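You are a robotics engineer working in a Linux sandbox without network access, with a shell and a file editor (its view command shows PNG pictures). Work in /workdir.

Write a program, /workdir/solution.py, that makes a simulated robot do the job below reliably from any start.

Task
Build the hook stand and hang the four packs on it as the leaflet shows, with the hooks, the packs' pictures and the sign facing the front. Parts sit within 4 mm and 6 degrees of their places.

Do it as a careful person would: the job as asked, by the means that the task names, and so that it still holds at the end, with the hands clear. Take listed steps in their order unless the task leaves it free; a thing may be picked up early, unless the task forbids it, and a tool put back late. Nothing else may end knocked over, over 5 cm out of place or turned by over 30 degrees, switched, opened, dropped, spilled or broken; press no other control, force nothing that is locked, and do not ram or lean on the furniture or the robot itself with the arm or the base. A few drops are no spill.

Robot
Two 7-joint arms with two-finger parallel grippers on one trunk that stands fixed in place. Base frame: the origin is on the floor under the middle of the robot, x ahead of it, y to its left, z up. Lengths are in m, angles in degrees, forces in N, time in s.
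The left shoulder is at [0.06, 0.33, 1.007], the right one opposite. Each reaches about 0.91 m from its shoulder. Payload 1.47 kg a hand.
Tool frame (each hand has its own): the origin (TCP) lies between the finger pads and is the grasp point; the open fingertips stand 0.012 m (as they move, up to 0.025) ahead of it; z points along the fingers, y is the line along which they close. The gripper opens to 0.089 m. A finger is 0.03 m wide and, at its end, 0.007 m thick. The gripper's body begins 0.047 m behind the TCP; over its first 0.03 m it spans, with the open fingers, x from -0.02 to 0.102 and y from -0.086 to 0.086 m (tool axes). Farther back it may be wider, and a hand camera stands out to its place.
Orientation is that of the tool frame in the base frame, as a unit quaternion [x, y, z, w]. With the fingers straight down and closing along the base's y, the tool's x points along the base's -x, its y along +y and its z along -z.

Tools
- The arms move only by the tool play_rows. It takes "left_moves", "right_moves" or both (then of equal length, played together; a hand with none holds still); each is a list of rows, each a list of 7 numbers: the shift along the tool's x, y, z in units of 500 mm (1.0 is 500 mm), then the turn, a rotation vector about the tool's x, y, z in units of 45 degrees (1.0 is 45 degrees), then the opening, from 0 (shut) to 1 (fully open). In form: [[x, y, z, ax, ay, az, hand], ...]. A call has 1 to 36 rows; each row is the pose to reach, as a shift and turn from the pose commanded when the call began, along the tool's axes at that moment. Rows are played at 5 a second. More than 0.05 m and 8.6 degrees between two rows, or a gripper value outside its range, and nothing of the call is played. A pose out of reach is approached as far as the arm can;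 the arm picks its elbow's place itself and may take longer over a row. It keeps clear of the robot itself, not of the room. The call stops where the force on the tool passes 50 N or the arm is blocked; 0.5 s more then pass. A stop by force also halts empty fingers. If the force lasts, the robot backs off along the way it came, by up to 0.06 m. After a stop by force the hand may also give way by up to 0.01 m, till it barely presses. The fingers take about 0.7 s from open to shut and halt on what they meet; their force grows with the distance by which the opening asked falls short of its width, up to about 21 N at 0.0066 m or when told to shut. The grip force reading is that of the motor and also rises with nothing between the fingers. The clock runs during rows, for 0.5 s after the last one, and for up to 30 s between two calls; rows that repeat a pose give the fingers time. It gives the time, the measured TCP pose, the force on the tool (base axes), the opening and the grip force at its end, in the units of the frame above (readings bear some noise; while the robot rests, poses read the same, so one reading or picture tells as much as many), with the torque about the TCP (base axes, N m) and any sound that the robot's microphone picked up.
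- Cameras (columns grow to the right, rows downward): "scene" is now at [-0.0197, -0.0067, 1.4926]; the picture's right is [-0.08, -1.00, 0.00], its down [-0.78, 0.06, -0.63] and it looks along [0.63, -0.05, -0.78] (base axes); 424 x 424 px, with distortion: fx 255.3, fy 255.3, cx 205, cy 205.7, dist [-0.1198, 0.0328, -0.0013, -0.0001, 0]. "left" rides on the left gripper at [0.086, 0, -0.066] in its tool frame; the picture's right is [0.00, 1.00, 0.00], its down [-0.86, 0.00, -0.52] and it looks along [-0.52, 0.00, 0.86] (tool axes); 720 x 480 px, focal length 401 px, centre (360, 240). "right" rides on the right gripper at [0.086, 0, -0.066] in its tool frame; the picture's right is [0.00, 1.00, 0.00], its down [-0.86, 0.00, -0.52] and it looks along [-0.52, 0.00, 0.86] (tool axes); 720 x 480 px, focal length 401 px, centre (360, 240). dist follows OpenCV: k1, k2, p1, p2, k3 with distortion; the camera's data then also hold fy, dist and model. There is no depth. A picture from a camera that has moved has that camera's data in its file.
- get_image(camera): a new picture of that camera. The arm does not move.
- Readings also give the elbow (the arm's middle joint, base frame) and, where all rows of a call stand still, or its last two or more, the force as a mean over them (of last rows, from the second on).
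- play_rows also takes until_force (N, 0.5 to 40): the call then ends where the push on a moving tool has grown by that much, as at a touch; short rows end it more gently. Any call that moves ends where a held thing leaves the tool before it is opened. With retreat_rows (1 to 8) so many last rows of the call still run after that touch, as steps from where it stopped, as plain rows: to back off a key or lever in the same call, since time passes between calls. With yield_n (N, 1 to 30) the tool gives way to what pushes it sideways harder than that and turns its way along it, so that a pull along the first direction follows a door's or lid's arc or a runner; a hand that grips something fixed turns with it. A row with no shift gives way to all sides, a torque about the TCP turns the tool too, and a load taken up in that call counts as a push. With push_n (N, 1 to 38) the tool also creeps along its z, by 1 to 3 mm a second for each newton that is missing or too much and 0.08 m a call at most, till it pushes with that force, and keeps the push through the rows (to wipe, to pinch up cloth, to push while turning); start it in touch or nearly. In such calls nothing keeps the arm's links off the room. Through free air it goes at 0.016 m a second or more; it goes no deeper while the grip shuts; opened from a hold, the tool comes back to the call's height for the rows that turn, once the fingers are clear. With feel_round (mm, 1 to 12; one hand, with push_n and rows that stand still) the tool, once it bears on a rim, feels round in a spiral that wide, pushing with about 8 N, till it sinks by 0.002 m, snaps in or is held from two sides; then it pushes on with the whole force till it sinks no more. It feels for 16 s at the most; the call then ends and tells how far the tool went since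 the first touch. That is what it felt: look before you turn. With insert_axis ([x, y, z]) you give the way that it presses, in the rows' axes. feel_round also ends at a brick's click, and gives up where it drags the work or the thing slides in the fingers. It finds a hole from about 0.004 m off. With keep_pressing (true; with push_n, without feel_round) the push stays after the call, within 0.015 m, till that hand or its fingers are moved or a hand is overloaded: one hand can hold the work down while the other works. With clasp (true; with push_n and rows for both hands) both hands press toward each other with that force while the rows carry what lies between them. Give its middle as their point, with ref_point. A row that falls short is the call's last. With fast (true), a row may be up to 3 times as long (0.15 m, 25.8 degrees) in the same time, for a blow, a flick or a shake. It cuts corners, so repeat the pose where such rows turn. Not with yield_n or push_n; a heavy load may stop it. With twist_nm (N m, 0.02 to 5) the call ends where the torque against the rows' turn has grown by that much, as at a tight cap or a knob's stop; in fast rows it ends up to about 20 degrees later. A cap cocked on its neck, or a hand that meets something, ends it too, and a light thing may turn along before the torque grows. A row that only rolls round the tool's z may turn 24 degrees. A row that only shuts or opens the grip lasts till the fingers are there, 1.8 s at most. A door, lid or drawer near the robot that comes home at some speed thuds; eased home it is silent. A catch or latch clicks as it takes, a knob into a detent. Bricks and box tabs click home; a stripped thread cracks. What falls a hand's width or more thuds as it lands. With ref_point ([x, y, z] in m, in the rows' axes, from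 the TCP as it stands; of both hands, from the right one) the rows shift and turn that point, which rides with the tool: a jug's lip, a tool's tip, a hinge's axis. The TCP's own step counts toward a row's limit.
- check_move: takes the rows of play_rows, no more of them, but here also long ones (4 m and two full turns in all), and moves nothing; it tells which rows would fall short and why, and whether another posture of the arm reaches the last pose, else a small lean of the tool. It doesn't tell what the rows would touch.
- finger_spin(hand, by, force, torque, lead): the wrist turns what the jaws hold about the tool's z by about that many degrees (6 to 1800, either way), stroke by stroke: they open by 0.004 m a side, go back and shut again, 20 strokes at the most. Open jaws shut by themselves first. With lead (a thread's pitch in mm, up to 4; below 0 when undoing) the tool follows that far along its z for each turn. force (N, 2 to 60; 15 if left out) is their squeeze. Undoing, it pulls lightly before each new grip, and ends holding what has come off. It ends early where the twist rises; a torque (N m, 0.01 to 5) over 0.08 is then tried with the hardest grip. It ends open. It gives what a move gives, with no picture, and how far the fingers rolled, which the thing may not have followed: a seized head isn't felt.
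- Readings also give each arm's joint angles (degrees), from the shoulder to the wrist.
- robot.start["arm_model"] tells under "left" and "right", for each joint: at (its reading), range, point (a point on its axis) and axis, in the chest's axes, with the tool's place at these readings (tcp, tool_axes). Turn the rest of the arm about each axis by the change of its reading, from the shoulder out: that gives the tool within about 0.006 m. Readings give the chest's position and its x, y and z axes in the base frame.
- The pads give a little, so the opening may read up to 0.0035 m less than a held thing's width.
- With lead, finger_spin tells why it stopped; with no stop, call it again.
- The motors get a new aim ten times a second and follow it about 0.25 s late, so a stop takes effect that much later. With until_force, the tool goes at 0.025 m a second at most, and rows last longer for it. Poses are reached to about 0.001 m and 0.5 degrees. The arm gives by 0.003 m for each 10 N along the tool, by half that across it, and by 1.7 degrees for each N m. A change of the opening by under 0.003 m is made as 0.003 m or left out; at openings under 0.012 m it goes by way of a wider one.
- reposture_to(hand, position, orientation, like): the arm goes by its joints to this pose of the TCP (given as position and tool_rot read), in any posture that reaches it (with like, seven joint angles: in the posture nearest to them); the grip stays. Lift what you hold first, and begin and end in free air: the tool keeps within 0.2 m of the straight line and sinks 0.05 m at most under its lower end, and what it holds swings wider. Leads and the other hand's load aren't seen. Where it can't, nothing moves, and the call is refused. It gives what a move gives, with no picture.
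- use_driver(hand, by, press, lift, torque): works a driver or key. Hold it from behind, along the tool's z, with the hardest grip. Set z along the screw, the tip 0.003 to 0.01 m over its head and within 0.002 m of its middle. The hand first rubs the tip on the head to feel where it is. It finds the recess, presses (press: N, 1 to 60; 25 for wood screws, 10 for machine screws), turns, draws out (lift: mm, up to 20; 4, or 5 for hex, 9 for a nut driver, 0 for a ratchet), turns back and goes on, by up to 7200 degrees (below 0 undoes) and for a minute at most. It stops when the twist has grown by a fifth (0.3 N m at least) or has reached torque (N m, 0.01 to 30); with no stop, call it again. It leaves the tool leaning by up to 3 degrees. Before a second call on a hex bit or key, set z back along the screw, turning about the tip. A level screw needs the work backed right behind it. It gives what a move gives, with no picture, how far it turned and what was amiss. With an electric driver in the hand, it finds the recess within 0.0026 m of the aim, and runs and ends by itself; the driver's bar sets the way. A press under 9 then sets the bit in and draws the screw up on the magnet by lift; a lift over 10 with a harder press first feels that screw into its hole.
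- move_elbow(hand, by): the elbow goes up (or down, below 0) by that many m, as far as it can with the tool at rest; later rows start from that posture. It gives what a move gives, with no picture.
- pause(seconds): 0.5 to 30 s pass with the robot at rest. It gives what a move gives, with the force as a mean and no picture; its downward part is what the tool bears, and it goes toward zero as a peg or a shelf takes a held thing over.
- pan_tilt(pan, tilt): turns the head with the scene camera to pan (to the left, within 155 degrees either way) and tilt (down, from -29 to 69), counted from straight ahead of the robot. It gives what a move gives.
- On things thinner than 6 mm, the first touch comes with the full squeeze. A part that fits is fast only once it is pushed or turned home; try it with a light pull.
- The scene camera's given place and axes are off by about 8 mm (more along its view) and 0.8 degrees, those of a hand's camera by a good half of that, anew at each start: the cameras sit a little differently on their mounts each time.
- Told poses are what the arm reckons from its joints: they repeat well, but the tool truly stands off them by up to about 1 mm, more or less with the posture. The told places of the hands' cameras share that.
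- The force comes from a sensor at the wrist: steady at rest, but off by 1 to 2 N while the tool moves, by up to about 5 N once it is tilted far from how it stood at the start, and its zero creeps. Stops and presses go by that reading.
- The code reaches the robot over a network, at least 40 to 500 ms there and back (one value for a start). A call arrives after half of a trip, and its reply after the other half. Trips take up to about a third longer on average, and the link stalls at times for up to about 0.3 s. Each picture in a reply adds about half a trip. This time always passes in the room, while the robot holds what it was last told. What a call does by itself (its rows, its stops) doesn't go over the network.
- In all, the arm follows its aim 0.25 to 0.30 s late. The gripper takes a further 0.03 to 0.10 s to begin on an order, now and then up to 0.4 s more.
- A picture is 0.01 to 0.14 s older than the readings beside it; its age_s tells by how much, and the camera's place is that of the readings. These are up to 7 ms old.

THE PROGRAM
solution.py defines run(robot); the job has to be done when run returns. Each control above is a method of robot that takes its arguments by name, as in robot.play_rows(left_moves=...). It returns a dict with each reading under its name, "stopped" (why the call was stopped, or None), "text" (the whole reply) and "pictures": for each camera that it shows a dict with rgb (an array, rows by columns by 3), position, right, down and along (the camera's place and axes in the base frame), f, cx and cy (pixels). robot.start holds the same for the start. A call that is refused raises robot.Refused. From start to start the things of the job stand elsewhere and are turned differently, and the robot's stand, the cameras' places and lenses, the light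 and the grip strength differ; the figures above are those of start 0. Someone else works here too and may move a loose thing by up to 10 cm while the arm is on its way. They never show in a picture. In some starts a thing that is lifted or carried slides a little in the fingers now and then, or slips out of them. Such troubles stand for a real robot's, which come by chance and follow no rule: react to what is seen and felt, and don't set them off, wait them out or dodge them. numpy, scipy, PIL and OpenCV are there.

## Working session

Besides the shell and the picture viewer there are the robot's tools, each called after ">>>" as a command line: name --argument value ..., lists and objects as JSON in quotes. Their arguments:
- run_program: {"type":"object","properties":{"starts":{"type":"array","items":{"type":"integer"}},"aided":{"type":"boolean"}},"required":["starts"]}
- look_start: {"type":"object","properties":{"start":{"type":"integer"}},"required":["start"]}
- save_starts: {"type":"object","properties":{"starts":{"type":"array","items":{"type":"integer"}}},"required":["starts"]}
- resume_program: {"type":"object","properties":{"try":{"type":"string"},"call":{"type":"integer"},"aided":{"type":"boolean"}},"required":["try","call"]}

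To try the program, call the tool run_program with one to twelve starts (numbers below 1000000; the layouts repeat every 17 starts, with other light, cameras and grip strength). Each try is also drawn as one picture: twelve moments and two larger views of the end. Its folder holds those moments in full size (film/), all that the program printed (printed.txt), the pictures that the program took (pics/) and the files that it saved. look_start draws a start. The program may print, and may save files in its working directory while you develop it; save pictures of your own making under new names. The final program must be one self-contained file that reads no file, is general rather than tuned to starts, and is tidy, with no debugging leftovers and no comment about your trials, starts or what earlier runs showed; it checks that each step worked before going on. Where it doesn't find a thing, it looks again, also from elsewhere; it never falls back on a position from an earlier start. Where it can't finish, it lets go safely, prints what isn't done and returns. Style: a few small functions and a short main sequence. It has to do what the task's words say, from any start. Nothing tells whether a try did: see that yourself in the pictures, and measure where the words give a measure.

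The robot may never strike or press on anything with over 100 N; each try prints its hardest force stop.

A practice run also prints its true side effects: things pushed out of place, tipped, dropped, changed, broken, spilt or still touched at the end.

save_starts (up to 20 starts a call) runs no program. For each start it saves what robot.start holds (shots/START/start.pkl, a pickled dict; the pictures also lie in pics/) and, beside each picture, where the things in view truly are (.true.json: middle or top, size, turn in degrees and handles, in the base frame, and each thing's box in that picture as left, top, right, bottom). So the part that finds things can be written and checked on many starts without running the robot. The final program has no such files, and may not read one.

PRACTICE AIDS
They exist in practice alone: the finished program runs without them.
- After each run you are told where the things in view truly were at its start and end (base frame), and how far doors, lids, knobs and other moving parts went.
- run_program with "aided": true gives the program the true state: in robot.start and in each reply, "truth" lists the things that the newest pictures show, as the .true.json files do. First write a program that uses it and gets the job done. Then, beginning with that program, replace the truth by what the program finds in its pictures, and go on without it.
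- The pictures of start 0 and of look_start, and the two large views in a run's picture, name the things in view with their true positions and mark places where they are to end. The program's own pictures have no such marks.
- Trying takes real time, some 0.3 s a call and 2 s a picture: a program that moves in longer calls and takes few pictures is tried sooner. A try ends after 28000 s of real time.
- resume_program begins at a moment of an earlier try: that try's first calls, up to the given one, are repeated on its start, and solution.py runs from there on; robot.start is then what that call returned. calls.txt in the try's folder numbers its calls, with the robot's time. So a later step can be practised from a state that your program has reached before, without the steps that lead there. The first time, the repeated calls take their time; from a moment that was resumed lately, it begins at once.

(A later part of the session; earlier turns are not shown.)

```bash
cd /workdir && cat src/2_vision.py src/3_arm.py
```

```text
# ---------------------------------------------------------------- seeing

# How far a fit expects a pose to be off: shifts (m), then turns (rad), in the axes that carry it.
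ON_TABLE = (0.01, 0.01, 0.0003, 0.001, 0.001, 0.1)
SEATED = (0.001, 0.001, 0.0004, 0.01, 0.01, 0.02)
IN_HAND = (0.0007, 0.0002, 0.0015, 0.004, 0.04, 0.004)
FIXED = (1e-6,) * 6
MOUNTED = (0.006,) * 3 + (0.012,) * 3


def camera_pose(picture):
    axes = np.array([picture['right'], picture['down'], picture['along']]).T
    return pose(Rotation.from_matrix(axes).as_matrix(), picture['position'])


class View:
    """One picture of a hand's camera, with the parts that may hide each other in it."""

    def __init__(self, arm, picture, parts):
        self.arm, self.parts, self.width = arm, parts, arm.width
        self.tool = camera_pose(picture) @ inv(arm.told_mount)
        self.focal, self.centre = picture['f'], np.array([picture['cx'], picture['cy']]) - 0.5
        self.image = cv2.GaussianBlur(np.float32(picture['rgb']), (0, 0), 0.7)

    @property
    def camera(self):
        return self.tool @ self.arm.mount

    @cached_property
    def colours(self):
        """For each of the COLOURS, which pixels may be of it."""
        hsv = cv2.cvtColor(self.image / self.arm.grey, cv2.COLOR_RGB2HSV)
        hsv[..., 0] = (hsv[..., 0] + 35) % 360 - 35
        return np.array([cv2.inRange(hsv, ranges[::2], ranges[1::2]) > 0 for ranges in COLOURS.values()])

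    @cached_property
    def edge_distance(self):
        """For eight directions, each pixel's distance to an edge that faces that way."""
        dx, dy = cv2.Sobel(self.image, -1, 1, 0), cv2.Sobel(self.image, -1, 0, 1)
        facing = np.arctan2(2 * (dx * dy).sum(2), (dx * dx - dy * dy).sum(2)) / 2
        edges = cv2.Canny(np.uint8(self.image), 14, 28, L2gradient=True) > 0
        return np.array([cv2.distanceTransform(np.uint8(~edges | (abs(np.sin(facing - k * np.pi / 8)) > 0.35)),
                                               cv2.DIST_L2, 3) for k in range(8)])

    def carrier(self, part):
        """From the frame that the part's pose is given in to the camera's."""
        if part.holder is self.arm:
            return inv(self.arm.mount)
        return inv(self.camera) @ (part.holder.tool if part.holder else np.eye(4))

    def pixels(self, points):
        return points[..., :2] / np.maximum(points[..., 2:], 1e-3) * self.focal + self.centre

    def lookup(self, points):
        """The rows and columns of points in the camera's frame, and which are in the picture."""
        exact = np.rint(self.pixels(points)).astype(int)
        inside = np.clip(exact, 3, np.array(self.image.shape[1::-1]) - 4)
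        return inside[..., 1], inside[..., 0], (inside == exact).all(-1)

    def visible(self, points, blockers):
        """Which points are in the picture and, if any blockers are given, not behind them or the fingers."""
        seen = self.lookup(points)[2]
        solids = [(part.shape.opaque, inv(self.carrier(part) @ part.pose))
                  for part in blockers if part.pose is not None]
        if blockers:
            solids.append((hand_boxes(self.width)[:9] + np.array([-0.5, 0.5]) * MM, self.arm.mount))
        for boxes, frame in solids:
            seen[seen] = ~hidden(boxes, apply(frame, points[seen]), frame[:3, 3])
        return seen

    def model_edges(self, part, blockers, every=1):
        """The part's edge points in sight, in the camera's frame, and their normals in the picture."""
        frame, edges = self.carrier(part) @ part.pose, part.shape.edges[::every]
        points = apply(frame, edges[:, :3])
        side = np.cross(points, edges[:, 3:6] @ frame[:3, :3].T)
        length = norm(side, axis=1, keepdims=True) + 1e-12
        points = points + edges[:, 6:] * side / length
        seen = self.visible(points, blockers) & (length[:, 0] > 0.2 * norm(points, axis=1))
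        return points[seen], side[seen, :2] / norm(side[seen, :2], axis=1, keepdims=True)

    def model_spots(self, part, blockers):
        frame, spots = self.carrier(part) @ part.pose, part.shape.spots
        points = apply(frame, spots[:, :3])
        toward = -(spots[:, 3:6] @ frame[:3, :3].T * points).sum(1) / norm(points, axis=1)
        seen = self.visible(points, [other for other in blockers if other is not part])
        seen &= (toward > 0.2) | ~spots[:, 3:6].any(1)
        return points[seen], spots[seen, 6].astype(int)

    def edge_offsets(self, points, normals, radius):
        """How many pixels along its normal each point is from an edge of the picture (nan: none)."""
        steps = np.arange(-radius - 1, radius + 1.1, 0.5)
        lines = self.pixels(points)[:, None] + normals[:, None] * steps[:, None]
        tangents = normals[:, None, ::-1] * (1, -1)
        a, b, c = (cv2.remap(self.image, np.float32(lines + tangents * k), None, cv2.INTER_CUBIC,
                             borderMode=cv2.BORDER_REPLICATE) for k in (-1.5, 0, 1.5))
        profile = (a + b + c) / 3
        slope = norm(profile[:, 2:] - profile[:, :-2], axis=2)
        before, at, after = slope[:, :-2], slope[:, 1:-1], slope[:, 2:]
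        peaks = (at > before) & (at >= after) & (at > 3.5) & (at > norm(c - a, axis=2)[:, 2:-2] / 2)
        offsets = steps[2:-2] + (after - before) / np.maximum(8 * at - 4 * (before + after), 1e-6)
        merit = peaks * np.minimum(at, 4 * radius) * np.exp(-(steps[2:-2] / radius) ** 2)
        return np.where(peaks.any(1), offsets[np.arange(len(points)), merit.argmax(1)], np.nan)


def edge_equations(part, view, radius):
    """The edges' offsets, and how they change as the part and as the camera shift and turn."""
    points, normals = view.model_edges(part, [] if part.shape is PADS else view.parts)
    offsets = view.edge_offsets(points, normals, radius) if len(points) else np.zeros(0)
    found = np.isfinite(offsets)
    points, normals, depth = points[found], normals[found], points[found, 2:]
    slope = np.c_[normals, -(normals * points[:, :2] / depth).sum(1)] * view.focal / depth
    carrier = view.carrier(part)
    lever = points - apply(carrier, pivot(part))
    by_part = np.c_[slope @ carrier[:3, :3], np.cross(lever, slope) @ carrier[:3, :3]]
    return offsets[found], by_part, -np.c_[slope, np.cross(points, slope)]


def pivot(part):
    return np.array([0, 0, 0.01]) if part.holder else part.pose[:3, 3]


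def nudge(step, about=np.zeros(3)):
    return shift(*(about + step[:3])) @ pose(cv2.Rodrigues(step[3:])[0]) @ shift(*-about)


def fit(slack, views, radii=(6, 4, 3, 2.5)):
    """Moves the keys of slack (parts, and arms for their cameras) till models and pictures agree."""
    slots = {key: slice(6 * k, 6 * k + 6) for k, key in enumerate(slack)}
    scale = np.concatenate(list(slack.values()))
    moved = np.zeros(len(scale))
    for radius in radii:
        blocks = []
        for part, view in product((key for key in slack if isinstance(key, Part)), views):
            if part.shape is PADS and part.holder is not view.arm:
                continue
            offsets, by_part, by_camera = edge_equations(part, view, radius)
            block = np.zeros((len(offsets), len(scale) + 1))
            block[:, slots[part]], block[:, -1] = by_part, offsets
            if view.arm in slots:
                block[:, slots[view.arm]] = by_camera
            blocks.append(block)
        slopes, offsets = np.vstack(blocks)[:, :-1] * scale, np.vstack(blocks)[:, -1]
        step = np.zeros(len(scale))
        for tolerance in radius * np.geomspace(1, 0.25, 6):
            weights = (1 + ((offsets - slopes @ step) / tolerance) ** 2) ** -2 / (radius / 2) ** 2
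            step = np.linalg.solve(slopes.T * weights @ slopes + np.eye(len(scale)),
                                   slopes.T @ (weights * offsets) - moved)
        moved += step
        for key, slot in slots.items():
            if isinstance(key, Part):
                key.pose = nudge((step * scale)[slot], pivot(key)) @ key.pose
            else:
                key.mount = key.mount @ nudge((step * scale)[slot])


def agreement(part, views, share=0.1):
    """From 0 to 1, how well the pictures bear out the part's colours and at least that share of its edges."""
    edges, spots = [], []
    for view in views:
        points, normals = view.model_edges(part, view.parts)
        if len(points):
            edges.extend(abs(view.edge_offsets(points, normals, 2.5)) < np.maximum(1.3, 0.5 * MM * view.focal / points[:, 2]))
        points, colours = view.model_spots(part, view.parts)
        spots.extend(view.colours[(colours, *view.lookup(points)[:2])])
    return sum(edges) / max(len(edges), share * len(part.shape.edges)) * (sum(spots) + 2) / (len(spots) + 2)


def lead_places(part, view, height, near, reach):
    """Places at that height where the part's leading spot may be, in tiles of 10 cm."""
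    rows, columns = np.nonzero(view.colours[int(part.shape.spots[0, 6])])
    rays = np.c_[(np.c_[columns, rows] - view.centre) / view.focal, np.ones(len(rows))] @ view.camera[:3, :3].T
    rays = rays[rays[:, 2] < -0.05]
    places = view.camera[:2, 3] + rays[:, :2] * (height - view.camera[2, 3]) / rays[:, 2:]
    cells = np.unique(np.rint(places[(abs(places - near[:2]) < reach).all(1)] / 0.004) @ (1, 1j)) * 0.004
    places = np.c_[cells.real, cells.imag, np.full(len(cells), height)]
    tiles = np.rint((places[:, :2] - near[:2]) / 0.1) @ (1, 1j)
    return [places[tiles == tile] for tile in np.unique(tiles)]


def best_place(part, view, turned, places):
    """Of the places for the leading spot, the one where the part, so turned, looks most likely."""
    part.pose = shift(*(places.mean(0) - apply(turned, part.shape.spots[0, :3]))) @ turned
    points, normals = view.model_edges(part, [part], 1 + len(part.shape.edges) // 150)
    spots, colours = view.model_spots(part, [])
    if len(points) < 20:
        return 0, part.pose
    moves = ((places - places.mean(0)) @ view.camera[:3, :3])[:, None]
    rows, columns, inside = view.lookup(spots + moves)
    colour = ((view.colours[colours, rows, columns] & inside).sum(1) + 1) / (len(spots) + 1)
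    facing = np.rint(np.arctan2(normals[:, 1], normals[:, 0]) * 8 / np.pi).astype(int) % 8
    rows, columns, inside = view.lookup(points + moves)
    miss = view.edge_distance[facing, rows, columns] * points[:, 2] / view.focal
    score = colour * (inside * np.maximum(1 - miss / 0.008, 0)).mean(1)
    return score.max(), shift(*(places[score.argmax()] - places.mean(0))) @ part.pose


def search(part, views, rests, near, reach, swing=180):
    """Puts the part where it agrees best with the last picture, within reach of near; gives the agreement.

    rests are the ways in which it may lie; each is tried at all headings within swing degrees.
    """
    shape, guesses = part.shape, []
    swing = min(swing, 180 if len(rests) > 1 else 180 / len(shape.twins))
    for rest in rests:
        step = np.clip(0.8 / norm(np.ptp(apply(rest, shape.edges[:, :3])[:, :2], axis=0)), 4, 12)
        for places in lead_places(part, views[-1], apply(rest, shape.spots[0, :3])[2], near, reach):
            guesses += [best_place(part, views[-1], turn('z', yaw) @ rest, places)
                        for yaw in np.arange(-swing, swing, step)]
    poses = [where for _, where in sorted(guesses, key=lambda guess: -guess[0])[:10]]
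    best = 0, None
    for part.pose in poses + [where @ turn('z', 180) for where in poses[:2]]:
        fit({part: ON_TABLE}, views, (8, 5, 3, 2.5))
        best = max(best, (agreement(part, views, 0.33), part.pose), key=lambda guess: guess[0])
    part.pose = best[1]
    return best[0]


# ---------------------------------------------------------------- moving

STAND_OFF = 0.055
HOPELESS = 7


def aimed(place, yaw, pitch=0):
    """A tool pose. At yaw 0 the camera is on the robot's side; pitch swings the fingers away from it."""
    return shift(*place) @ turn('z', yaw) @ turn('y', 180 - pitch)


def between(start, end, step):
    """Poses on the straight way to end, about step apart."""
    length, angle = apart(start, end)
    move = inv(start) @ end
    shares = np.linspace(0, 1, min(int(max(length / step, angle / 6)) + 2, 37))[1:]
    return [start @ nudge(share * np.r_[move[:3, 3], rotvec(move)]) for share in shares]


def play(goals, **options):
    """Takes each arm through its list of tool poses; tells whether nothing stopped them."""
    robot = next(iter(goals)).robot
    reply = robot.play_rows(**{f'{arm.side}_moves': arm.rows(poses) for arm, poses in goals.items()}, **options)
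    for arm, poses in goals.items():
        arm.read(reply)
        length, angle = apart(arm.tool, poses[-1])
        arm.aim = arm.tool if reply['stopped'] or length > 0.002 or angle > 1 else poses[-1]
    return not reply['stopped']


class Arm:
    def __init__(self, robot, side):
        self.robot, self.side, self.opening = robot, side, OPEN
        self.outward = 1 if side == 'left' else -1
        start = self.read(robot.start)
        model, chest = start['arm_model'][side], pose(np.transpose(start['chest axes']), start['chest position'])
        self.first_joints, self.aim = np.radians(model['at']), self.tool
        self.first_tool = chest @ pose(Rotation.from_matrix(np.transpose(model['tool_axes'])).as_matrix(), model['tcp'])
        self.points, self.axes = apply(chest, np.array(model['point'])), model['axis'] @ chest[:3, :3].T
        self.axes /= norm(self.axes, axis=1, keepdims=True)
        self.low, self.high = np.radians(model['range']).T + [[0.1], [-0.1]]
        self.low[3] = np.radians(30)
        self.told_mount = self.mount = inv(self.tool) @ camera_pose(start['pictures'][side])

    def read(self, reply):
        own = {key[len(self.side) + 1:]: value for key, value in reply.items() if key.startswith(self.side)}
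        self.tool = pose(Rotation.from_quat(own['tool_rot']).as_matrix(), own['position'])
        self.joints, self.width = np.radians(own['joint angles']), own['grip_width']
        self.force, self.torque = np.array(own['wrist_force']), np.array(own['ft_torque'])
        return reply

    def forward(self, joints):
        """The tool's pose, and a point and the axis of each joint."""
        rotation, place = np.eye(3), np.zeros(3)
        points, axes = np.empty((7, 3)), np.empty((7, 3))
        for k, angle in enumerate(joints - self.first_joints):
            points[k], axes[k] = rotation @ self.points[k] + place, rotation @ self.axes[k]
            rotation = rotation @ cv2.Rodrigues(self.axes[k] * angle)[0]
            place = points[k] - rotation @ self.points[k]
        return pose(rotation, place) @ self.first_tool, points, axes

    def upright(self, goal):
        """Rough joint angles for a tool pose, with the elbow up."""
        joints = np.radians([0.0, 0, 0, 90, 0, 70, 0])
        wrists = np.array([apply(goal, np.array([0, 0, -0.25])), self.forward(joints)[1][4]]) - self.points[0]
        joints[0] = -np.diff(np.arctan2(wrists[:, 1], wrists[:, 0]))[0] * self.axes[0, 2]
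        tool, _, axes = self.forward(joints)
        rest = inv(tool) @ goal
        joints[6] = np.arctan2(rest[1, 0] - rest[0, 1], rest[0, 0] + rest[1, 1]) * (axes[6] @ tool[:3, 2])
        return joints

    def solve(self, goal, joints=None):
        """Joint angles for a tool pose, away from their limits; None if it is out of reach."""
        if norm(apply(goal, np.array([0, 0, -0.25])) - self.points[0]) > 0.72:
            return None
        joints = self.upright(goal) if joints is None else joints
        for step in range(40):
            tool, points, axes = self.forward(joints)
            miss = np.r_[goal[:3, 3] - tool[:3, 3], 0.3 * cv2.Rodrigues(goal[:3, :3] @ tool[:3, :3].T)[0].ravel()]
            if step > 12 and norm(miss) < 0.3 * MM:
                return joints
            slopes = np.c_[np.cross(axes, tool[:3, 3] - points), 0.3 * axes]
            pull = (np.clip(joints, self.low + 0.2, self.high - 0.2) - joints) * (np.arange(7) != 3)
            weights = 25.0 * (pull != 0)
            pull[2], weights[2] = -joints[2], 1
            weights *= 1e-3 if step < 12 else 1e-5
            damping = np.diag(weights + 1e-5 + 0.3 * miss @ miss)
            change = np.linalg.solve(slopes @ slopes.T + damping, slopes @ miss + weights * pull)
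            joints = np.clip(joints + change, self.low, self.high)
        return None

    def strain(self, tools):
        """How awkward tool poses are: leaning, stretched out, or with the wrist rolled near its stop."""
        reach = tools[..., :3, 3] - 0.25 * tools[..., :3, 2] - self.points[0]
        rolled = -(tools[..., :2, 0] * reach[..., :2]).sum(-1) / norm(reach[..., :2], axis=-1)
        stretch = np.interp(norm(reach, axis=-1), (0.15, 0.3, 0.62, 0.68, 0.7, 0.72), (1, 0, 0, 0.3, 0.8, HOPELESS))
        return 2 * (1 + tools[..., 2, 2]) + stretch + 2 * np.maximum(rolled - 0.8, 0)

    def swing(self, joints):
        """Goes to a posture by the joints."""
        self.aim = self.forward(joints)[0]
        reply = self.read(self.robot.reposture_to(
            hand=self.side, position=self.aim[:3, 3].tolist(), like=np.degrees(joints).tolist(),
            orientation=Rotation.from_matrix(self.aim[:3, :3]).as_quat().tolist()))
        if reply['stopped']:
            self.aim = self.tool
            raise Trouble(f'the {self.side} arm was stopped: {reply["stopped"]}')

    def rows(self, goals):
        moves = [inv(self.aim) @ goal for goal in goals]
        return np.array([[*move[:3, 3] / 0.5, *np.degrees(rotvec(move)) / 45, self.opening / OPEN]
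                         for move in moves]).tolist()

    def slide(self, goal, step=0.015, **options):
        """Goes to a tool pose along a straight line; tells whether nothing stopped it."""
        return play({self: between(self.aim, goal, step)}, **options)

    def back_off(self):
        self.slide(self.aim @ shift(z=-STAND_OFF))

    def grip(self, opening):
        self.opening = float(np.clip(opening, 0, OPEN))
        play({self: [self.aim] * 3})

    def look(self, parts):
        self.read(self.robot.pause(seconds=0.5))
        view = View(self, self.robot.get_image(camera=self.side)['pictures'][self.side], parts)
        self.tool = view.tool
        return view
```

```bash
cd /workdir && cat src/4_bench.py src/5_survey.py
```

```text
FOREARM = as_boxes([(-60, 360, -95, 95, -60, 60)])
WRIST = as_boxes([(-55, 55, -55, 55, -300, -190)])
LEVERS = np.array([0.7, 0.6, 0.5, 0.4, 0.3, 0.3, 0.2])
SPARE = 0.014

Plan = namedtuple('Plan', 'cost arm grasp seat twin')


def gap(boxes, frame, points):
    """How far the boxes, placed at frame, are from the points and the table, up to 5 cm."""
    local = apply(inv(frame), points)
    for axis in (2, 1, 0):
        local = local[(local[:, axis] > boxes[:, axis].min() - 0.05) & (local[:, axis] < boxes[:, axis].max() + 0.05)]
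    lowest = (boxes * frame[2, :3, None]).min(2).sum(1).min() + frame[2, 3]
    return min(lowest - TABLE, box_distance(boxes, local).min(initial=0.05))


class Bench:
    """The arms and the things, and how an arm gets about among them."""

    def __init__(self, robot):
        self.arms = Arm(robot, 'left'), Arm(robot, 'right')
        self.leaflet, self.base, self.board = Part('leaflet', LEAFLET), Part('base', BASE), Part('board', BOARD)
        self.bar, self.sign = Part('cross bar', BAR), Part('sign', SIGN)
        self.posts = [Part(f'post {k + 1}', POST) for k in range(2)]
        self.hooks = [Part(f'hook {k + 1}', HOOK) for k in range(4)]
        self.packs = [Part(f'{colour} pack', pack_shape(colour)) for colour in PACKS]
        self.parts = [self.base, self.board, self.bar, self.sign, *self.packs, *self.posts, *self.hooks, self.leaflet]

    def skins(self, *but):
        """Points on all things that are not in a hand."""
        return np.vstack([np.zeros((1, 3))] + [apply(part.pose, part.shape.skin) for part in self.parts
                                               if part.pose is not None and not part.holder and part not in but])

    def room(self, arm, joints, points):
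        """How far the arm, so posed, and its load are from the points and the table."""
        tool, places, axes = arm.forward(joints)
        along = axes[4] * arm.outward
        solids = [(hand_boxes(arm.width), tool), (WRIST, tool),
                  (FOREARM, pose(np.c_[along, axes[5], np.cross(along, axes[5])], places[4])),
                  *((part.shape.boxes, tool @ part.pose) for part in self.parts if part.holder is arm)]
        return min(gap(boxes, frame, points) for boxes, frame in solids)

    def is_clear(self, arm, start, end, points):
        """Whether a swing keeps 2 cm from all things, or less only while it leaves or nears a tighter end."""
        length = abs(end - start) @ LEVERS + 1e-6
        first, last = (self.room(arm, joints, points) - 0.003 for joints in (start, end))
        done = 0
        while done < length:
            room = self.room(arm, start + (end - start) * done / length, points)
            if room < min(0.02, first + 0.05 * done, last + 0.05 * (length - done)):
                return False
            done += max(room, 0.008)
        return True

    def route(self, arm, joints):
        """Postures that lead to the given one. Ways grow up and back from both ends till two can be joined."""
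        points, random = self.skins(), np.random.default_rng(0)
        outs, ins = [[arm.joints]], [[joints]]
        for count in range(300):
            if self.is_clear(arm, outs[-1][-1], ins[-1][-1], points):
                path = outs[-1] + ins[-1][::-1]
                for k in range(len(path) - 2, 0, -1):
                    if self.is_clear(arm, path[k - 1], path[k + 1], points):
                        del path[k]
                return path[1:]
            for ways in (outs, ins):
                way = ways[-1 if count < 4 else random.integers(len(ways))]
                via = arm.solve(shift(*random.normal((-0.01, 0, 0.05), min(0.004 * count, 0.05))) @ arm.forward(way[-1])[0], way[-1])
                if via is not None and self.room(arm, via, points) > 0.015 and self.is_clear(arm, way[-1], via, points):
                    ways.append(way + [via])
        raise Trouble(f'the {arm.side} arm has no clear way')

    def go(self, arm, goal):
        joints = arm.solve(goal)
        if joints is None:
            raise Trouble(f'the {arm.side} arm does not reach')
        for posture in self.route(arm, joints):
            arm.swing(posture)

    def park(self, arm):
        goal = aimed((0.3, 0.55 * arm.outward, 1.1), 180)
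        if apart(arm.tool, goal)[0] > 0.03:
            self.go(arm, goal)

    def travel(self, arm, goal):
        """Takes the arm to a tool pose, after getting the other one out of its way."""
        self.park(self.arms[arm is self.arms[0]])
        self.go(arm, goal)

    def can_work(self, arm, tools, width, points):
        """Whether the arm can come along these tool poses to the last one, and leave it backward."""
        away, joints = tools[-1] @ shift(z=-STAND_OFF), None
        if gap(hand_boxes(width), away, points) < 0.008:
            return False
        for tool in (*tools, tools[-1] @ shift(z=-STAND_OFF / 2), away):
            if gap(hand_boxes(width), tool, points) < 0.0015:
                return False
        for tool in (away, *tools):
            before, joints = joints, arm.solve(tool)
            if joints is None or (before is not None and abs(joints - before).max() > 0.8):
                return False
        return True

    def nearer(self, point):
        return min(self.arms, key=lambda arm: norm(arm.points[0] - point))

    def on_table(self, points):
        """Whether all the points are well within the table, which stands in front of the leaflet."""
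        local = apply(inv(self.leaflet.pose), points)
        return abs(local[:, 0]).max() < 0.66 and local[:, 1].min() > -0.58

    def plan(self, part, start, seats):
        """The handiest way to carry the part from start to one of the seats; None if there is none."""
        grasps, points, plans = part.shape.grasps, self.skins(part), []
        tools, entries, _, costs = map(np.array, zip(*grasps))
        for arm, seat, twin in product(self.arms, seats, part.shape.twins):
            picks, puts = start @ entries, seat.at(0) @ twin @ tools
            totals = costs + arm.strain(picks) + arm.strain(puts) - 0.04 * (picks[:, :3, 0] * puts[:, :3, 0]).sum(1)
            plans += [Plan(totals[k], arm, grasps[k], seat, twin) for k in np.flatnonzero(totals < HOPELESS)
                      if max(picks[k, 2, 2], puts[k, 2, 2]) < 0.1]
        can_pick = {}
        for plan in sorted(plans, key=lambda plan: plan.cost):
            _, arm, grasp, seat, twin = plan
            if (arm, id(grasp)) not in can_pick:
                picks = [where @ grasp.entry for where in (shift(z=0.05) @ start, start)]
                can_pick[arm, id(grasp)] = self.can_work(arm, picks, grasp.width + SPARE, points)
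            puts = (seat.at(out) @ twin @ grasp.tool for out in (seat.depth + 0.025, 0))
            if can_pick[arm, id(grasp)] and self.can_work(arm, list(puts), grasp.width + 0.01, points):
                return plan
        return None

    def inspect(self, arm, point, distance, not_from=()):
        """A picture of the point from nearby, from another side than the given views."""
        points, options = self.skins(), []
        aim = apply(arm.mount, distance * np.array([0, -0.1, 1]))
        for yaw, pitch in product(range(0, 360, 30), (-20, 0, 20, 40)):
            tool = aimed(point, yaw, pitch) @ shift(*-aim)
            eye = (tool @ arm.mount)[:3, 3]
            if all(norm(eye - view.camera[:3, 3]) > 0.6 * distance for view in not_from):
                options.append((arm.strain(tool) + 0.002 * apart(tool, arm.tool)[1], tool))
        for _, tool in sorted(options, key=lambda option: option[0]):
            joints = arm.solve(tool)
            if joints is not None and self.room(arm, joints, points) > 0.02:
                self.travel(arm, tool)
                return arm.look(self.parts)
        raise Trouble(f'the {arm.side} camera does not get there')


# ---------------------------------------------------------------- finding the things

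SURE = 0.6
LOOKOUTS = (((0.40, 0.22, 1.12), 10, 0), ((0.50, 0.04, 1.05), 90, 0),
            ((0.64, 0.12, 1.05), 180, -25), ((0.55, 0.25, 1.05), -90, 0))


def look_round(bench, arm, aside=0.0):
    """Pictures from above all things, on the arm's side of the table."""
    views = []
    for (x, y, z), yaw, pitch in LOOKOUTS:
        bench.travel(arm, aimed((x, (y + aside) * arm.outward, z), yaw * arm.outward, pitch))
        views.append(arm.look(bench.parts))
    return views


def find_upright(part, views, together=True):
    """Searches the pictures for a thing that stands on the table, those with most of its colour first."""
    best = 0, None
    for view in sorted(views, key=lambda view: -view.colours[int(part.shape.spots[0, 6])].sum()):
        others = [other for other in views if together and other is not view]
        score = search(part, [*others, view], [shift(z=TABLE)], np.array([0.62, 0]), (0.35, 0.75))
        best = max(best, (score, part.pose), key=lambda found: found[0])
        if score > SURE:
            break
    part.pose = best[1]
    return best[0] > 0.45


def survey(bench):
    """Finds all things, and how each camera sits on its hand."""
    views, slack = [], {}
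    for arm in bench.arms:
        views += look_round(bench, arm)
        arm.grey = np.median(views[-2].image[:300], axis=(0, 1))
        own = {Part('pads', PADS, np.eye(4), arm): FIXED, arm: MOUNTED}
        fit(own, views[-4:], (35, 25, 12, 6, 3))
        slack.update(own)
    for part in (bench.base, bench.board, bench.sign, bench.bar, *bench.packs):
        if not find_upright(part, views, part is not bench.base):
            views += [view for arm in bench.arms for view in look_round(bench, arm, 0.2)]
            if not find_upright(part, views[-8:], False):
                raise Trouble(f'the {part.name} is not to be seen')
        slack[part] = ON_TABLE
        if part is bench.base:
            fit(slack, views, (16, 10, 6, 4, 3))
    fit(slack, views, (4, 3, 2.5))
    stock = [shift(x, 0.06, 0.012) for x in (0.045, -0.045)] \
        + [shift(x, -0.015, 0.05) @ turn('x', 2) for x in (0.072, 0.024, -0.024, -0.072)]
    for part, place in zip(bench.posts + bench.hooks, stock):
        part.pose, part.support = bench.board.pose @ place, bench.board


def find_leaflet(bench, arm):
    for y in (-0.1, 0.1, -0.3):
        bench.travel(arm, aimed((0.52, y, 1.08), 5, 40))
        view = arm.look(bench.parts)
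        if search(bench.leaflet, [view], [shift(z=TABLE) @ turn('z', -90)], np.array([0.95, y]), (0.25, 0.4), 12) > 0.5:
            return view
        bench.leaflet.pose = None
    raise Trouble('the leaflet is not to be seen')


def read_leaflet(bench):
    """The packs from left to right, as the leaflet's view from above shows them."""
    arm, leaflet = bench.arms[1], bench.leaflet
    first = find_leaflet(bench, arm)
    marks = MM * np.array([[on_leaflet(152.5 + 0.3 * seat + right, up) for right in range(-7, 8) for up in range(-92, -81)]
                           for seat in SEATS])
    for distance in (0.3, 0.38):
        bench.travel(arm, aimed(apply(leaflet.pose, marks.mean((0, 1))), 5, 35) @ shift(*-apply(arm.mount, np.array([0, 0, distance]))))
        view = arm.look(bench.parts)
        fit({leaflet: ON_TABLE}, [first, view], (12, 8, 5, 3))
        rows, columns, _ = view.lookup(apply(view.carrier(leaflet) @ leaflet.pose, marks))
        shares = np.array([view.colours[int(pack.shape.spots[0, 6]), rows, columns].mean(1) for pack in bench.packs])
        order = max(permutations(range(4)), key=lambda order: shares[order, range(4)].sum())
        if (shares[order, range(4)] > 0.05).sum() >= 3:
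            return [bench.packs[k] for k in order]
    raise Trouble('the leaflet cannot be read')
```

```bash
cd /workdir && cat src/6_skills.py; cat dev/wrap.py; cat dev/mk.sh dev/dry.sh
```

```text
# ---------------------------------------------------------------- taking and putting

SEEN = 0.45


class Seat:
    """Where a part goes. where() gives the pose in which to let go of it, from its supports as last seen.

    out: the way (mm) till it is free of them. press: how far to push past. sag: how it settles once let go.
    """

    def __init__(self, where, out, supports=(), press=0.002, sag=np.eye(4)):
        self.where, self.supports, self.press, self.sag = where, supports, press, sag
        self.depth, self.axis = norm(out) * MM, np.array(out) / norm(out)

    def at(self, out):
        return self.where() @ shift(*self.axis * out)


def refit(part, views):
    """Brings the part's pose up to date; tells whether the pictures show it there."""
    before = part.pose
    for radii in ((6, 4, 3, 2.5), (16, 10, 6, 4, 3)):
        fit({part: IN_HAND if part.holder else SEATED if part.support else ON_TABLE}, views, radii)
        if agreement(part, views) > SEEN:
            return True
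        part.pose = before
    return False


def check_load(bench, arm, part, grasp):
    """Sees how the part sits in the fingers, where it may have slid; gives the picture."""
    view = arm.look(bench.parts)
    if abs(arm.width - grasp.width) > max(0.0015, 0.12 * grasp.width):
        raise Trouble(f'the {part.name} is not in the fingers')
    if not refit(part, [view]):
        raise Trouble(f'the {part.name} has slid in the fingers')
    return view


def reach_for(bench, arm, part, grasp):
    """Shuts the fingers on the part, after a look at whether it is still there."""
    arm.grip(grasp.width + SPARE)
    bench.travel(arm, part.pose @ grasp.entry @ shift(z=-STAND_OFF))
    if not refit(part, [arm.look(bench.parts)]):
        raise Trouble(f'the {part.name} is not where it was')
    arm.slide(part.pose @ grasp.entry @ shift(z=0.01 - STAND_OFF))
    if not arm.slide(part.pose @ grasp.entry, until_force=5):
        arm.back_off()
        raise Trouble(f'the fingers met something on their way to the {part.name}')
    arm.grip(0)


def take(bench, arm, part, grasp):
    reach_for(bench, arm, part, grasp)
    off = inv(arm.tool) @ part.pose @ grasp.entry
    part.pose = shift(off[0, 3], 0, off[2, 3]) @ turn('y', np.degrees(rotvec(off)[1])) @ inv(grasp.tool)
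    part.holder, part.support = arm, None
    arm.slide(shift(z=0.05) @ arm.aim, until_force=10)
    check_load(bench, arm, part, grasp)


def let_go(arm, part):
    part.pose, part.holder = part.world, None
    arm.grip(arm.width + 0.011)
    arm.back_off()


def put(bench, arm, part, grasp, seat, twin):
    """Lines the part up by sight and eases it home; where it catches, it is drawn back and tried a little aside."""
    def tool(out, aside=(0, 0)):
        return seat.at(out) @ shift(*aside) @ twin @ inv(part.pose)

    def line_up():
        view = check_load(bench, arm, part, grasp)
        for support in seat.supports:
            refit(support, [view])

    bench.travel(arm, tool(seat.depth + 0.025))
    line_up()
    for aside in 0.8 * MM * np.array([(0, 0), (0, 0), (0, 1), (0, -1), (1, 0), (-1, 0)]):
        arm.slide(tool(seat.depth + 0.004), until_force=10)
        line_up()
        arm.slide(tool(seat.depth + 0.002, aside))
        arm.slide(tool(-seat.press, aside), step=0.003, until_force=5)
        check_load(bench, arm, part, grasp)
        if part.misfit(seat.at(0)) < 0.0035:
            break
    else:
        raise Trouble(f'the {part.name} does not go home')
    let_go(arm, part)
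    part.pose, part.support = part.pose @ seat.sag, next(iter(seat.supports), None)
    if not refit(part, [arm.look(bench.parts)]):
        raise Trouble(f'the {part.name} did not stay in its place')


def carry(bench, part, plan):
    for support in plan.seat.supports:
        if support in bench.posts:
            views = []
            for _ in range(2):
                views.append(bench.inspect(plan.arm, apply(support.pose, np.array([0, 0, 0.19])), 0.17, views))
            refit(support, views)
    take(bench, plan.arm, part, plan.grasp)
    put(bench, plan.arm, part, plan.grasp, plan.seat, plan.twin)


def free_places(bench, part, near, keep_out):
    """Poses in which the part can stand clear of all else on the table, the nearest first."""
    points = np.vstack([bench.skins(part, bench.leaflet), *keep_out]) * (1, 1, 0)
    taken = cKDTree(np.unique(np.round(points / 0.008), axis=0) * 0.008)
    middle, found = bench.leaflet.pose[:3, 3], []
    spots = product(middle[0] - np.arange(0.56, 0.19, -0.02), middle[1] + np.arange(-0.63, 0.64, 0.03))
    for spot, yaw in product(sorted(spots, key=lambda spot: norm(spot - near[:2])), range(0, 360, 30)):
        where = shift(*spot, TABLE) @ turn('z', yaw)
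        skin = apply(where, part.shape.skin[::7])
        if bench.on_table(skin) and taken.query(skin * (1, 1, 0))[0].min() > 0.04 \
                and all(yaw != other or norm(np.subtract(spot, before)) > 0.07 for before, other in found):
            found.append((spot, yaw))
            yield where


def set_down(bench, part, seat, keep_out=()):
    """Stands the part on a free spot of the table from which one grasp takes it to its seat."""
    best = np.inf, None
    for count, where in enumerate(free_places(bench, part, part.middle, keep_out)):
        first = bench.plan(part, part.pose, [on_table(where)])
        second = first and bench.plan(part, where, [seat])
        if second and first.cost + second.cost < best[0]:
            best = first.cost + second.cost, first
        if best[0] < 1 + 0.1 * count:
            break
    if best[1] is None:
        raise Trouble(f'no grasp takes the {part.name} toward its place')
    carry(bench, part, best[1])


def place(bench, part, seat):
    for _ in range(4):
        try:
            plan = bench.plan(part, part.pose, [seat])
            if plan:
                return carry(bench, part, plan)
            set_down(bench, part, seat)
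        except Trouble as trouble:
            print('trying again:', trouble)
            if part.holder or part.support:
                raise
            arm = bench.nearer(part.middle)
            arm.grip(OPEN)
            view = bench.inspect(arm, part.middle, 0.35)
            if search(part, [view], [shift(z=TABLE)], part.middle, 0.3) < SEEN:
                raise
    raise Trouble(f'the {part.name} is not in its place')


# ---------------------------------------------------------------- the stand

def heading(direction):
    return turn('z', np.degrees(np.arctan2(direction[1], direction[0])))


def in_socket(bench, x):
    return Seat(lambda: bench.base.pose @ shift(x, 0.03, 0.008), (0, 0, 42), [bench.base])


def on_pins(bench, height):
    def where():
        a, b = sorted((apply(post.pose, np.array([0, 0, 0.2])) for post in bench.posts),
                      key=lambda pin: pin @ bench.base.pose[:3, 0])
        return shift(*(a + b)[:2] / 2, TABLE + height * MM) @ heading(b - a)
    return Seat(where, (0, 0, 210 - height), bench.posts)


def on_bar(bench, x):
    def where():
        bar = max((bench.bar.pose @ twin for twin in BAR.twins), key=lambda bar: bar[:3, 0] @ bench.base.pose[:3, 0])
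        return shift(*apply(bar, np.array([x, 0, 21]) * MM)) @ heading(bar[:3, 0])
    return Seat(where, (0, 0, 20), [bench.bar], sag=turn('x', 2.7))


def on_hook(bench, hook):
    def where():
        return shift(*apply(hook.pose, ROD.mean(0) * MM) - (0, 0, 0.085)) @ heading(bench.base.pose[:3, 0])
    return Seat(where, (0, -32, 1.3), [hook], press=0, sag=shift(z=-0.003))


def on_table(where):
    return Seat(lambda: where, (0, 0, 10), press=0.001)


def towed(start, x, goal):
    """The base's poses while its socket at x is drawn straight to the goal and its other end trails."""
    socket, tail = np.array([x, 0.03, 0]), np.array([-x, 0, 0])
    way = [start]
    for point in np.linspace(apply(start, socket), (*goal[:2], TABLE), 9)[1:]:
        way.append(shift(*point) @ heading(point - apply(way[-1], tail)) @ heading(socket - tail).T @ shift(*-socket))
    return way


def outer_reaches(bench):
    """For the stand's outer posts, hooks and packs: the arm that brings each, and its choice of tool poses."""
    return [(bench.nearer(part.middle), shift(side * x, y, z) @ [grasp.tool for grasp in part.shape.grasps if not grasp.cost])
            for part, (x, y, z) in ((bench.posts[0], (0.135, 0.03, 0.06)), (bench.hooks[0], (0.099, 0.03, 0.22)),
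                                    (bench.packs[0], (0.099, -0.04, 0.09))) for side in (1, -1)]


def remoteness(reaches, where):
    return sum(arm.strain(where @ tools).min() ** 2 for arm, tools in reaches)


def tow_grasp(bench, x, way, points):
    options = [(grasp.cost + arm.strain(way[0] @ grasp.tool) + arm.strain(way[-1] @ grasp.tool), arm, grasp)
               for arm, grasp in product(bench.arms, BASE.grasps)
               if grasp.tool[0, 3] * x > 0 and grasp.tool[2, 2] < -0.6 and not grasp.cost]
    for _, arm, grasp in sorted(options, key=lambda option: option[0])[:12]:
        if all(bench.can_work(arm, [where @ grasp.tool for where in way[::step]], grasp.width + SPARE, points)
               for step in (2, -2)):
            return arm, grasp
    return None


def tow_plans(start):
    """Ways to walk the base to other places by one socket after the other; each leg is a socket's x and a way."""
    for back, aside, yaw, x in product(np.arange(0, 0.26, 0.03), np.arange(-0.12, 0.13, 0.04), (0, 20, -20, 40, -40), (0.135, -0.135)):
        goal = shift(-back, aside) @ start @ turn('z', yaw)
        first, second = apply(goal, np.array([(x, 0.03, 0), (-x, 0.03, 0)]))
        for targets in ([first], [first, second], [(first + apply(start, np.array([x, 0.03, 0]))) / 2, second, first]):
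            legs = []
            for socket, target in zip((x, -x, x), targets):
                legs.append((socket, towed(legs[-1][1][-1] if legs else start, socket, target)))
            yield legs


def in_the_way(part, legs, margin):
    points = apply(part.pose, part.shape.skin[::5]) * (1, 1, 0) + (0, 0, TABLE)
    gaps = [box_distance(BASE.boxes[:1], apply(inv(where), points)).min() for _, way in legs for where in way[::2]]
    return min(gaps) < min(0.02, gaps[0] - 0.003) or gaps[-1] < margin


def plan_towing(bench):
    """The legs that bring the base within reach with least ado, and the things to be set aside for them."""
    reaches = outer_reaches(bench)
    best = remoteness(reaches, bench.base.pose), [], []
    plans = [(remoteness(reaches, legs[-1][1][-1]) + sum(0.15 + apart(way[0], way[-1])[0] for _, way in legs), legs)
             for legs in tow_plans(bench.base.pose)]
    for cost, legs in sorted(plans, key=lambda plan: plan[0]):
        if cost < best[0] and bench.on_table(apply(legs[-1][1][-1], BASE.skin)) and not in_the_way(bench.board, legs, 0.03):
            things = [part for part in (bench.sign, bench.bar, *bench.packs) if in_the_way(part, legs, 0.04)]
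            if cost + 0.4 * len(things) < best[0]:
                points = bench.skins(bench.base, *things)
                if all(tow_grasp(bench, *leg, points) for leg in legs):
                    best = cost + 0.4 * len(things), legs, things
    print('TOWCOST %.2f %.2f' % (remoteness(reaches, bench.base.pose), best[0]))
    return best[1:]


def tow(bench, x, goal):
    base = bench.base
    arm, grasp = tow_grasp(bench, x, towed(base.pose, x, goal), bench.skins(base))
    reach_for(bench, arm, base, grasp)
    held = inv(base.pose) @ arm.aim
    way = [where @ held for where in towed(base.pose, x, goal)]
    play({arm: [tool for a, b in zip(way, way[1:]) for tool in between(a, b, 0.01)]}, until_force=25)
    base.pose = arm.tool @ inv(held)
    base.pose = shift(*base.pose[:2, 3], TABLE) @ heading(base.pose[:3, 0])
    let_go(arm, base)
    arm.grip(OPEN)
    view = bench.inspect(arm, base.middle, 0.36)
    before = base.pose
    if search(base, [view], [shift(z=TABLE)], base.middle, 0.2) < SEEN:
        raise Trouble('the base is not to be seen')
    print('  TOWED off', six(inv(before) @ base.pose), terr(base))


def bring_base(bench):
    """Draws the base nearer if the arms could not build on it where it is."""
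    legs, things = plan_towing(bench)
    print('TOW', [(x, way[-1][:2, 3] * 1000, round(np.degrees(np.arctan2(way[-1][1, 0], way[-1][0, 0])))) for x, way in legs], [p.name for p in things])
    for part in things:
        swept = [apply(where, BASE.skin) for _, way in legs for where in way[::2]]
        set_down(bench, part, on_table(legs[-1][1][-1] @ shift(0, 0.03, 0.2)), swept)
    for x, way in legs:
        tow(bench, x, apply(way[-1], np.array([x, 0.03, 0])))


def build(bench, parts, seats):
    """One step of the leaflet: each part to its seat, the handiest first."""
    todo = dict(zip(parts, seats))
    while todo:
        plans = {part: bench.plan(part, part.pose, [seat]) for part, seat in todo.items()}
        part = min(plans, key=lambda part: plans[part].cost if plans[part] else np.inf)
        place(bench, part, todo.pop(part))


def run(robot):
    bench = Bench(robot)
    survey(bench)
    packs = read_leaflet(bench)
    bring_base(bench)
    build(bench, bench.posts, [in_socket(bench, x) for x in (0.135, -0.135)])
    build(bench, [bench.bar], [on_pins(bench, 168)])
    build(bench, bench.hooks, [on_bar(bench, x) for x in SEATS])
    build(bench, packs, [on_hook(bench, hook) for hook in bench.hooks])
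    build(bench, [bench.sign], [on_pins(bench, 190)])
    for arm in bench.arms:
        bench.park(arm)


# ======== dev logging
import pickle, time, traceback
np.set_printoptions(suppress=True, linewidth=200, precision=1)
TRUTH = []; NCALL = [0]; B = []
_N = dict(base='stand base', board='parts board', cross='cross bar', sign='offer sign', red='hair tie pack', green='dental floss pack', yellow='plaster pack', purple='lip balm pack', leaflet='leaflet', post='stand post', hook='display hook')
def terr(p):
    c = [t for t in TRUTH if t['name'] == _N.get(p.name.split()[0])]
    if not c or p.pose is None: return ''
    t = min(c, key=lambda t: norm(p.middle - t['centre'])); W = p.world; n = 360 / len(p.shape.twins)
    return 'err %s yaw %.1f tilt %.1f/%s' % ((p.middle - t['centre']) * 1000, (np.degrees(np.arctan2(W[1, 0], W[0, 0])) - t['yaw'] + n / 2) % n - n / 2, np.degrees(np.arccos(min(W[2, 2], 1))), t['tilt'])
def six(T): return '%s%s' % (T[:3, 3] * 1000, np.degrees(rotvec(T)))
def overlay(v, parts, s=2):
    im = cv2.resize(np.uint8(v.image)[..., ::-1], None, fx=s, fy=s, interpolation=cv2.INTER_CUBIC)
    for p in parts:
        if p.pose is None: continue
        for u in v.pixels(v.model_edges(p, v.parts)[0]): cv2.circle(im, tuple(int(round(a)) for a in (u + .5) * s - .5), 1, (0, 255, 0), -1)
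    return im[::-1, ::-1]
class Spy:
    def __init__(s, robot): s.r = robot; s.start = dict(robot.start); s.start['pictures'] = dict(s.start.get('pictures') or {}); [s.start['pictures'].update(robot.get_image(camera=c)['pictures']) for c in ('left', 'right') if c not in s.start['pictures']]; s.Refused = robot.Refused; s.pending = None
    def flush(s):
        if s.pending:
            v, n = s.pending; s.pending = None
            cv2.imwrite(f'ov{n:03d}.jpg', overlay(v, v.parts))
    def __getattr__(s, name):
        def call(**kw):
            s.flush()
            try: r = getattr(s.r, name)(**kw)
            except s.Refused as e: print('  REFUSED', name, e); raise
            NCALL[0] += 1
            if name == 'get_image': TRUTH[:] = r.get('truth', []); s.picture = r
            if name in ('play_rows', 'reposture_to'):
                side = kw.get('hand') or ('left' if 'left_moves' in kw else 'right')
                opt = {k: v for k, v in kw.items() if k in ('until_force', 'push_n', 'feel_round', 'yield_n')}
                if r['stopped'] or opt or r.get('sound') or r.get('sounds'):
                    print(f'  #{NCALL[0]} {name} {side} {opt} f', np.array(r[side + '_wrist_force']), 'w %.1f' % (r[side + '_grip_width'] * 1000), 'T', np.array(r[side + '_ft_torque']) * 100, (r['stopped'] or '')[:90], {k: v for k, v in r.items() if k not in s.start and k != 'truth' and 'allow' not in k and 'stopped' not in k} or '')
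            return r
        return call
_look = Arm.look
def look(self, parts):
    v = _look(self, parts); v.n = NCALL[0]; self.robot.pending = v, v.n
    pickle.dump(dict(side=self.side, picture=self.robot.picture['pictures'][self.side], truth=list(TRUTH), width=self.width, mount=self.mount, told_mount=self.told_mount, grey=getattr(self, 'grey', None),
                     parts=[(p.name, p.pose, p.holder and p.holder.side, p.support and p.support.name) for p in parts]), open(f'v{v.n:03d}.pkl', 'wb'))
    return v
Arm.look = look
_init = Bench.__init__
def init(self, robot): _init(self, robot); B.append(self)
Bench.__init__ = init
_reach = reach_for
def reach_for(bench, arm, part, g):
    T = part.pose @ g.entry
    print(f'#{NCALL[0]} PLAN', part.name, arm.side, 'w %.0f' % (g.width * 1000), 'at', g.tool[:3, 3] * 1000, 'tilt %.0f' % np.degrees(np.arcsin(T[2, 0])), 'cam', g.tool[:3, 0], 'cost %.1f' % g.cost, 'cpu %.0f' % time.process_time())
    return _reach(bench, arm, part, g)
_refit = refit
def refit(p, views, *a, **k):
    o = p.world; ok = _refit(p, views, *a, **k)
    print(f'  v{views[-1].n} fit', p.name + '*' * bool(p.holder), 'moved', six(inv(o) @ p.world), 'agree %.2f' % agreement(p, views), terr(p), '' if ok else 'UNSEEN')
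    return ok
_misfit = Part.misfit
def misfit(self, where):
    r = _misfit(self, where); print('  misfit', self.name, '%.1f' % (r * 1000), (inv(where) @ self.world)[:3, 3] * 1000); return r
Part.misfit = misfit
def report(robot):
    robot.pan_tilt(pan=0, tilt=45); T = robot.get_image(camera='scene').get('truth')
    if not T: return
    get = lambda n: [t for t in T if t['name'] == n]
    b = get('stand base')[0]; posts = get('stand post'); Bp = shift(*b['centre'][:2], TABLE) @ turn('z', b['yaw'])
    if len(posts) == 2:
        d = np.subtract(posts[0]['centre'], posts[1]['centre']); d *= np.sign(d @ Bp[:3, 0])
        if abs(norm(d) - .27) < .005: Bp = shift(*b['centre'][:2], TABLE) @ heading(d)
    want = [('stand post', (x, 30, 109), 90) for x in (-135, 135)] + [('cross bar', (0, 30, 181), 180)] + [('display hook', (x, -.5, 180.5), 360) for x in SEATS] + [(_N[c], (x, -8, 136), 360) for c, x in zip(('red', 'green', 'yellow', 'purple'), SEATS)] + [('offer sign', (0, 30, 219), 360)]
    out = []; good = True
    for n, w, m in want:
        if not get(n): out.append(n + ' ?'); good = False; continue
        t = min(get(n), key=lambda t: norm(apply(inv(Bp), np.array(t['centre'])) * 1000 - w)); e = apply(inv(Bp), np.array(t['centre'])) * 1000 - w; y = (t['yaw'] - b['yaw'] + m / 2) % m - m / 2
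        good &= norm(e) < 3.5 and np.hypot(y, t['tilt']) < 5.5
        out.append('%s %.0f,%.0f,%.0f/%.0f/%d' % (n.split()[-1], *e + 0., y, t['tilt']))
    print('RESULT', 'OK' if good else 'BAD', ' '.join(out).replace('-0', '0'))
def restore(bench, run, n):
    import glob
    A = {a.side: a for a in bench.arms}; P = {p.name: p for p in bench.parts}
    for f in sorted(glob.glob(f'/workdir/runs/{run}*/v*.pkl')):
        if int(f[-7:-4]) > n: break
        D = pickle.load(open(f, 'rb')); a = A[D['side']]; a.mount, a.told_mount, a.grey = D['mount'], D['told_mount'], D['grey']
    for name, T, h, s in D['parts']:
        P[name].pose, P[name].holder, P[name].support = T, A.get(h), P.get(s)
    for a in bench.arms: a.opening = 0 if any(p.holder is a for p in bench.parts) else a.width
    NCALL[0] = n + 1
_run = run
def run(robot):
    spy = Spy(robot); t = time.time()
    try: _run(spy)
    except Exception: print(traceback.format_exc())
    spy.flush(); report(robot)
    print('END calls', NCALL[0], 'real %.0f cpu %.0f' % (time.time() - t, time.process_time())); print(' ' * 3000)
cd /workdir && cat src/[1-9]*.py dev/wrap.py > solution.py && python3 -c "import solution"
cd /workdir; rm -f tmp/a.png tmp/dd*; echo "$@" | tr ' ' '\n' | OMP_NUM_THREADS=1 xargs -P2 -I{} sh -c 'python3 dev/dry.py {} > tmp/dd{} 2>&1'
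for i in "$@"; do cat tmp/dd$i; done
python3 -c "
import cv2,sys,numpy as np
T=[cv2.imread(f'tmp/dry{i}.png') for i in sys.argv[1:]]; w=2 if len(T)<5 else 3
while len(T)%w: T.append(T[0]*0)
cv2.imwrite('tmp/a.png',np.vstack([np.hstack(T[i:i+w]) for i in range(0,len(T),w)]))" "$@"
```

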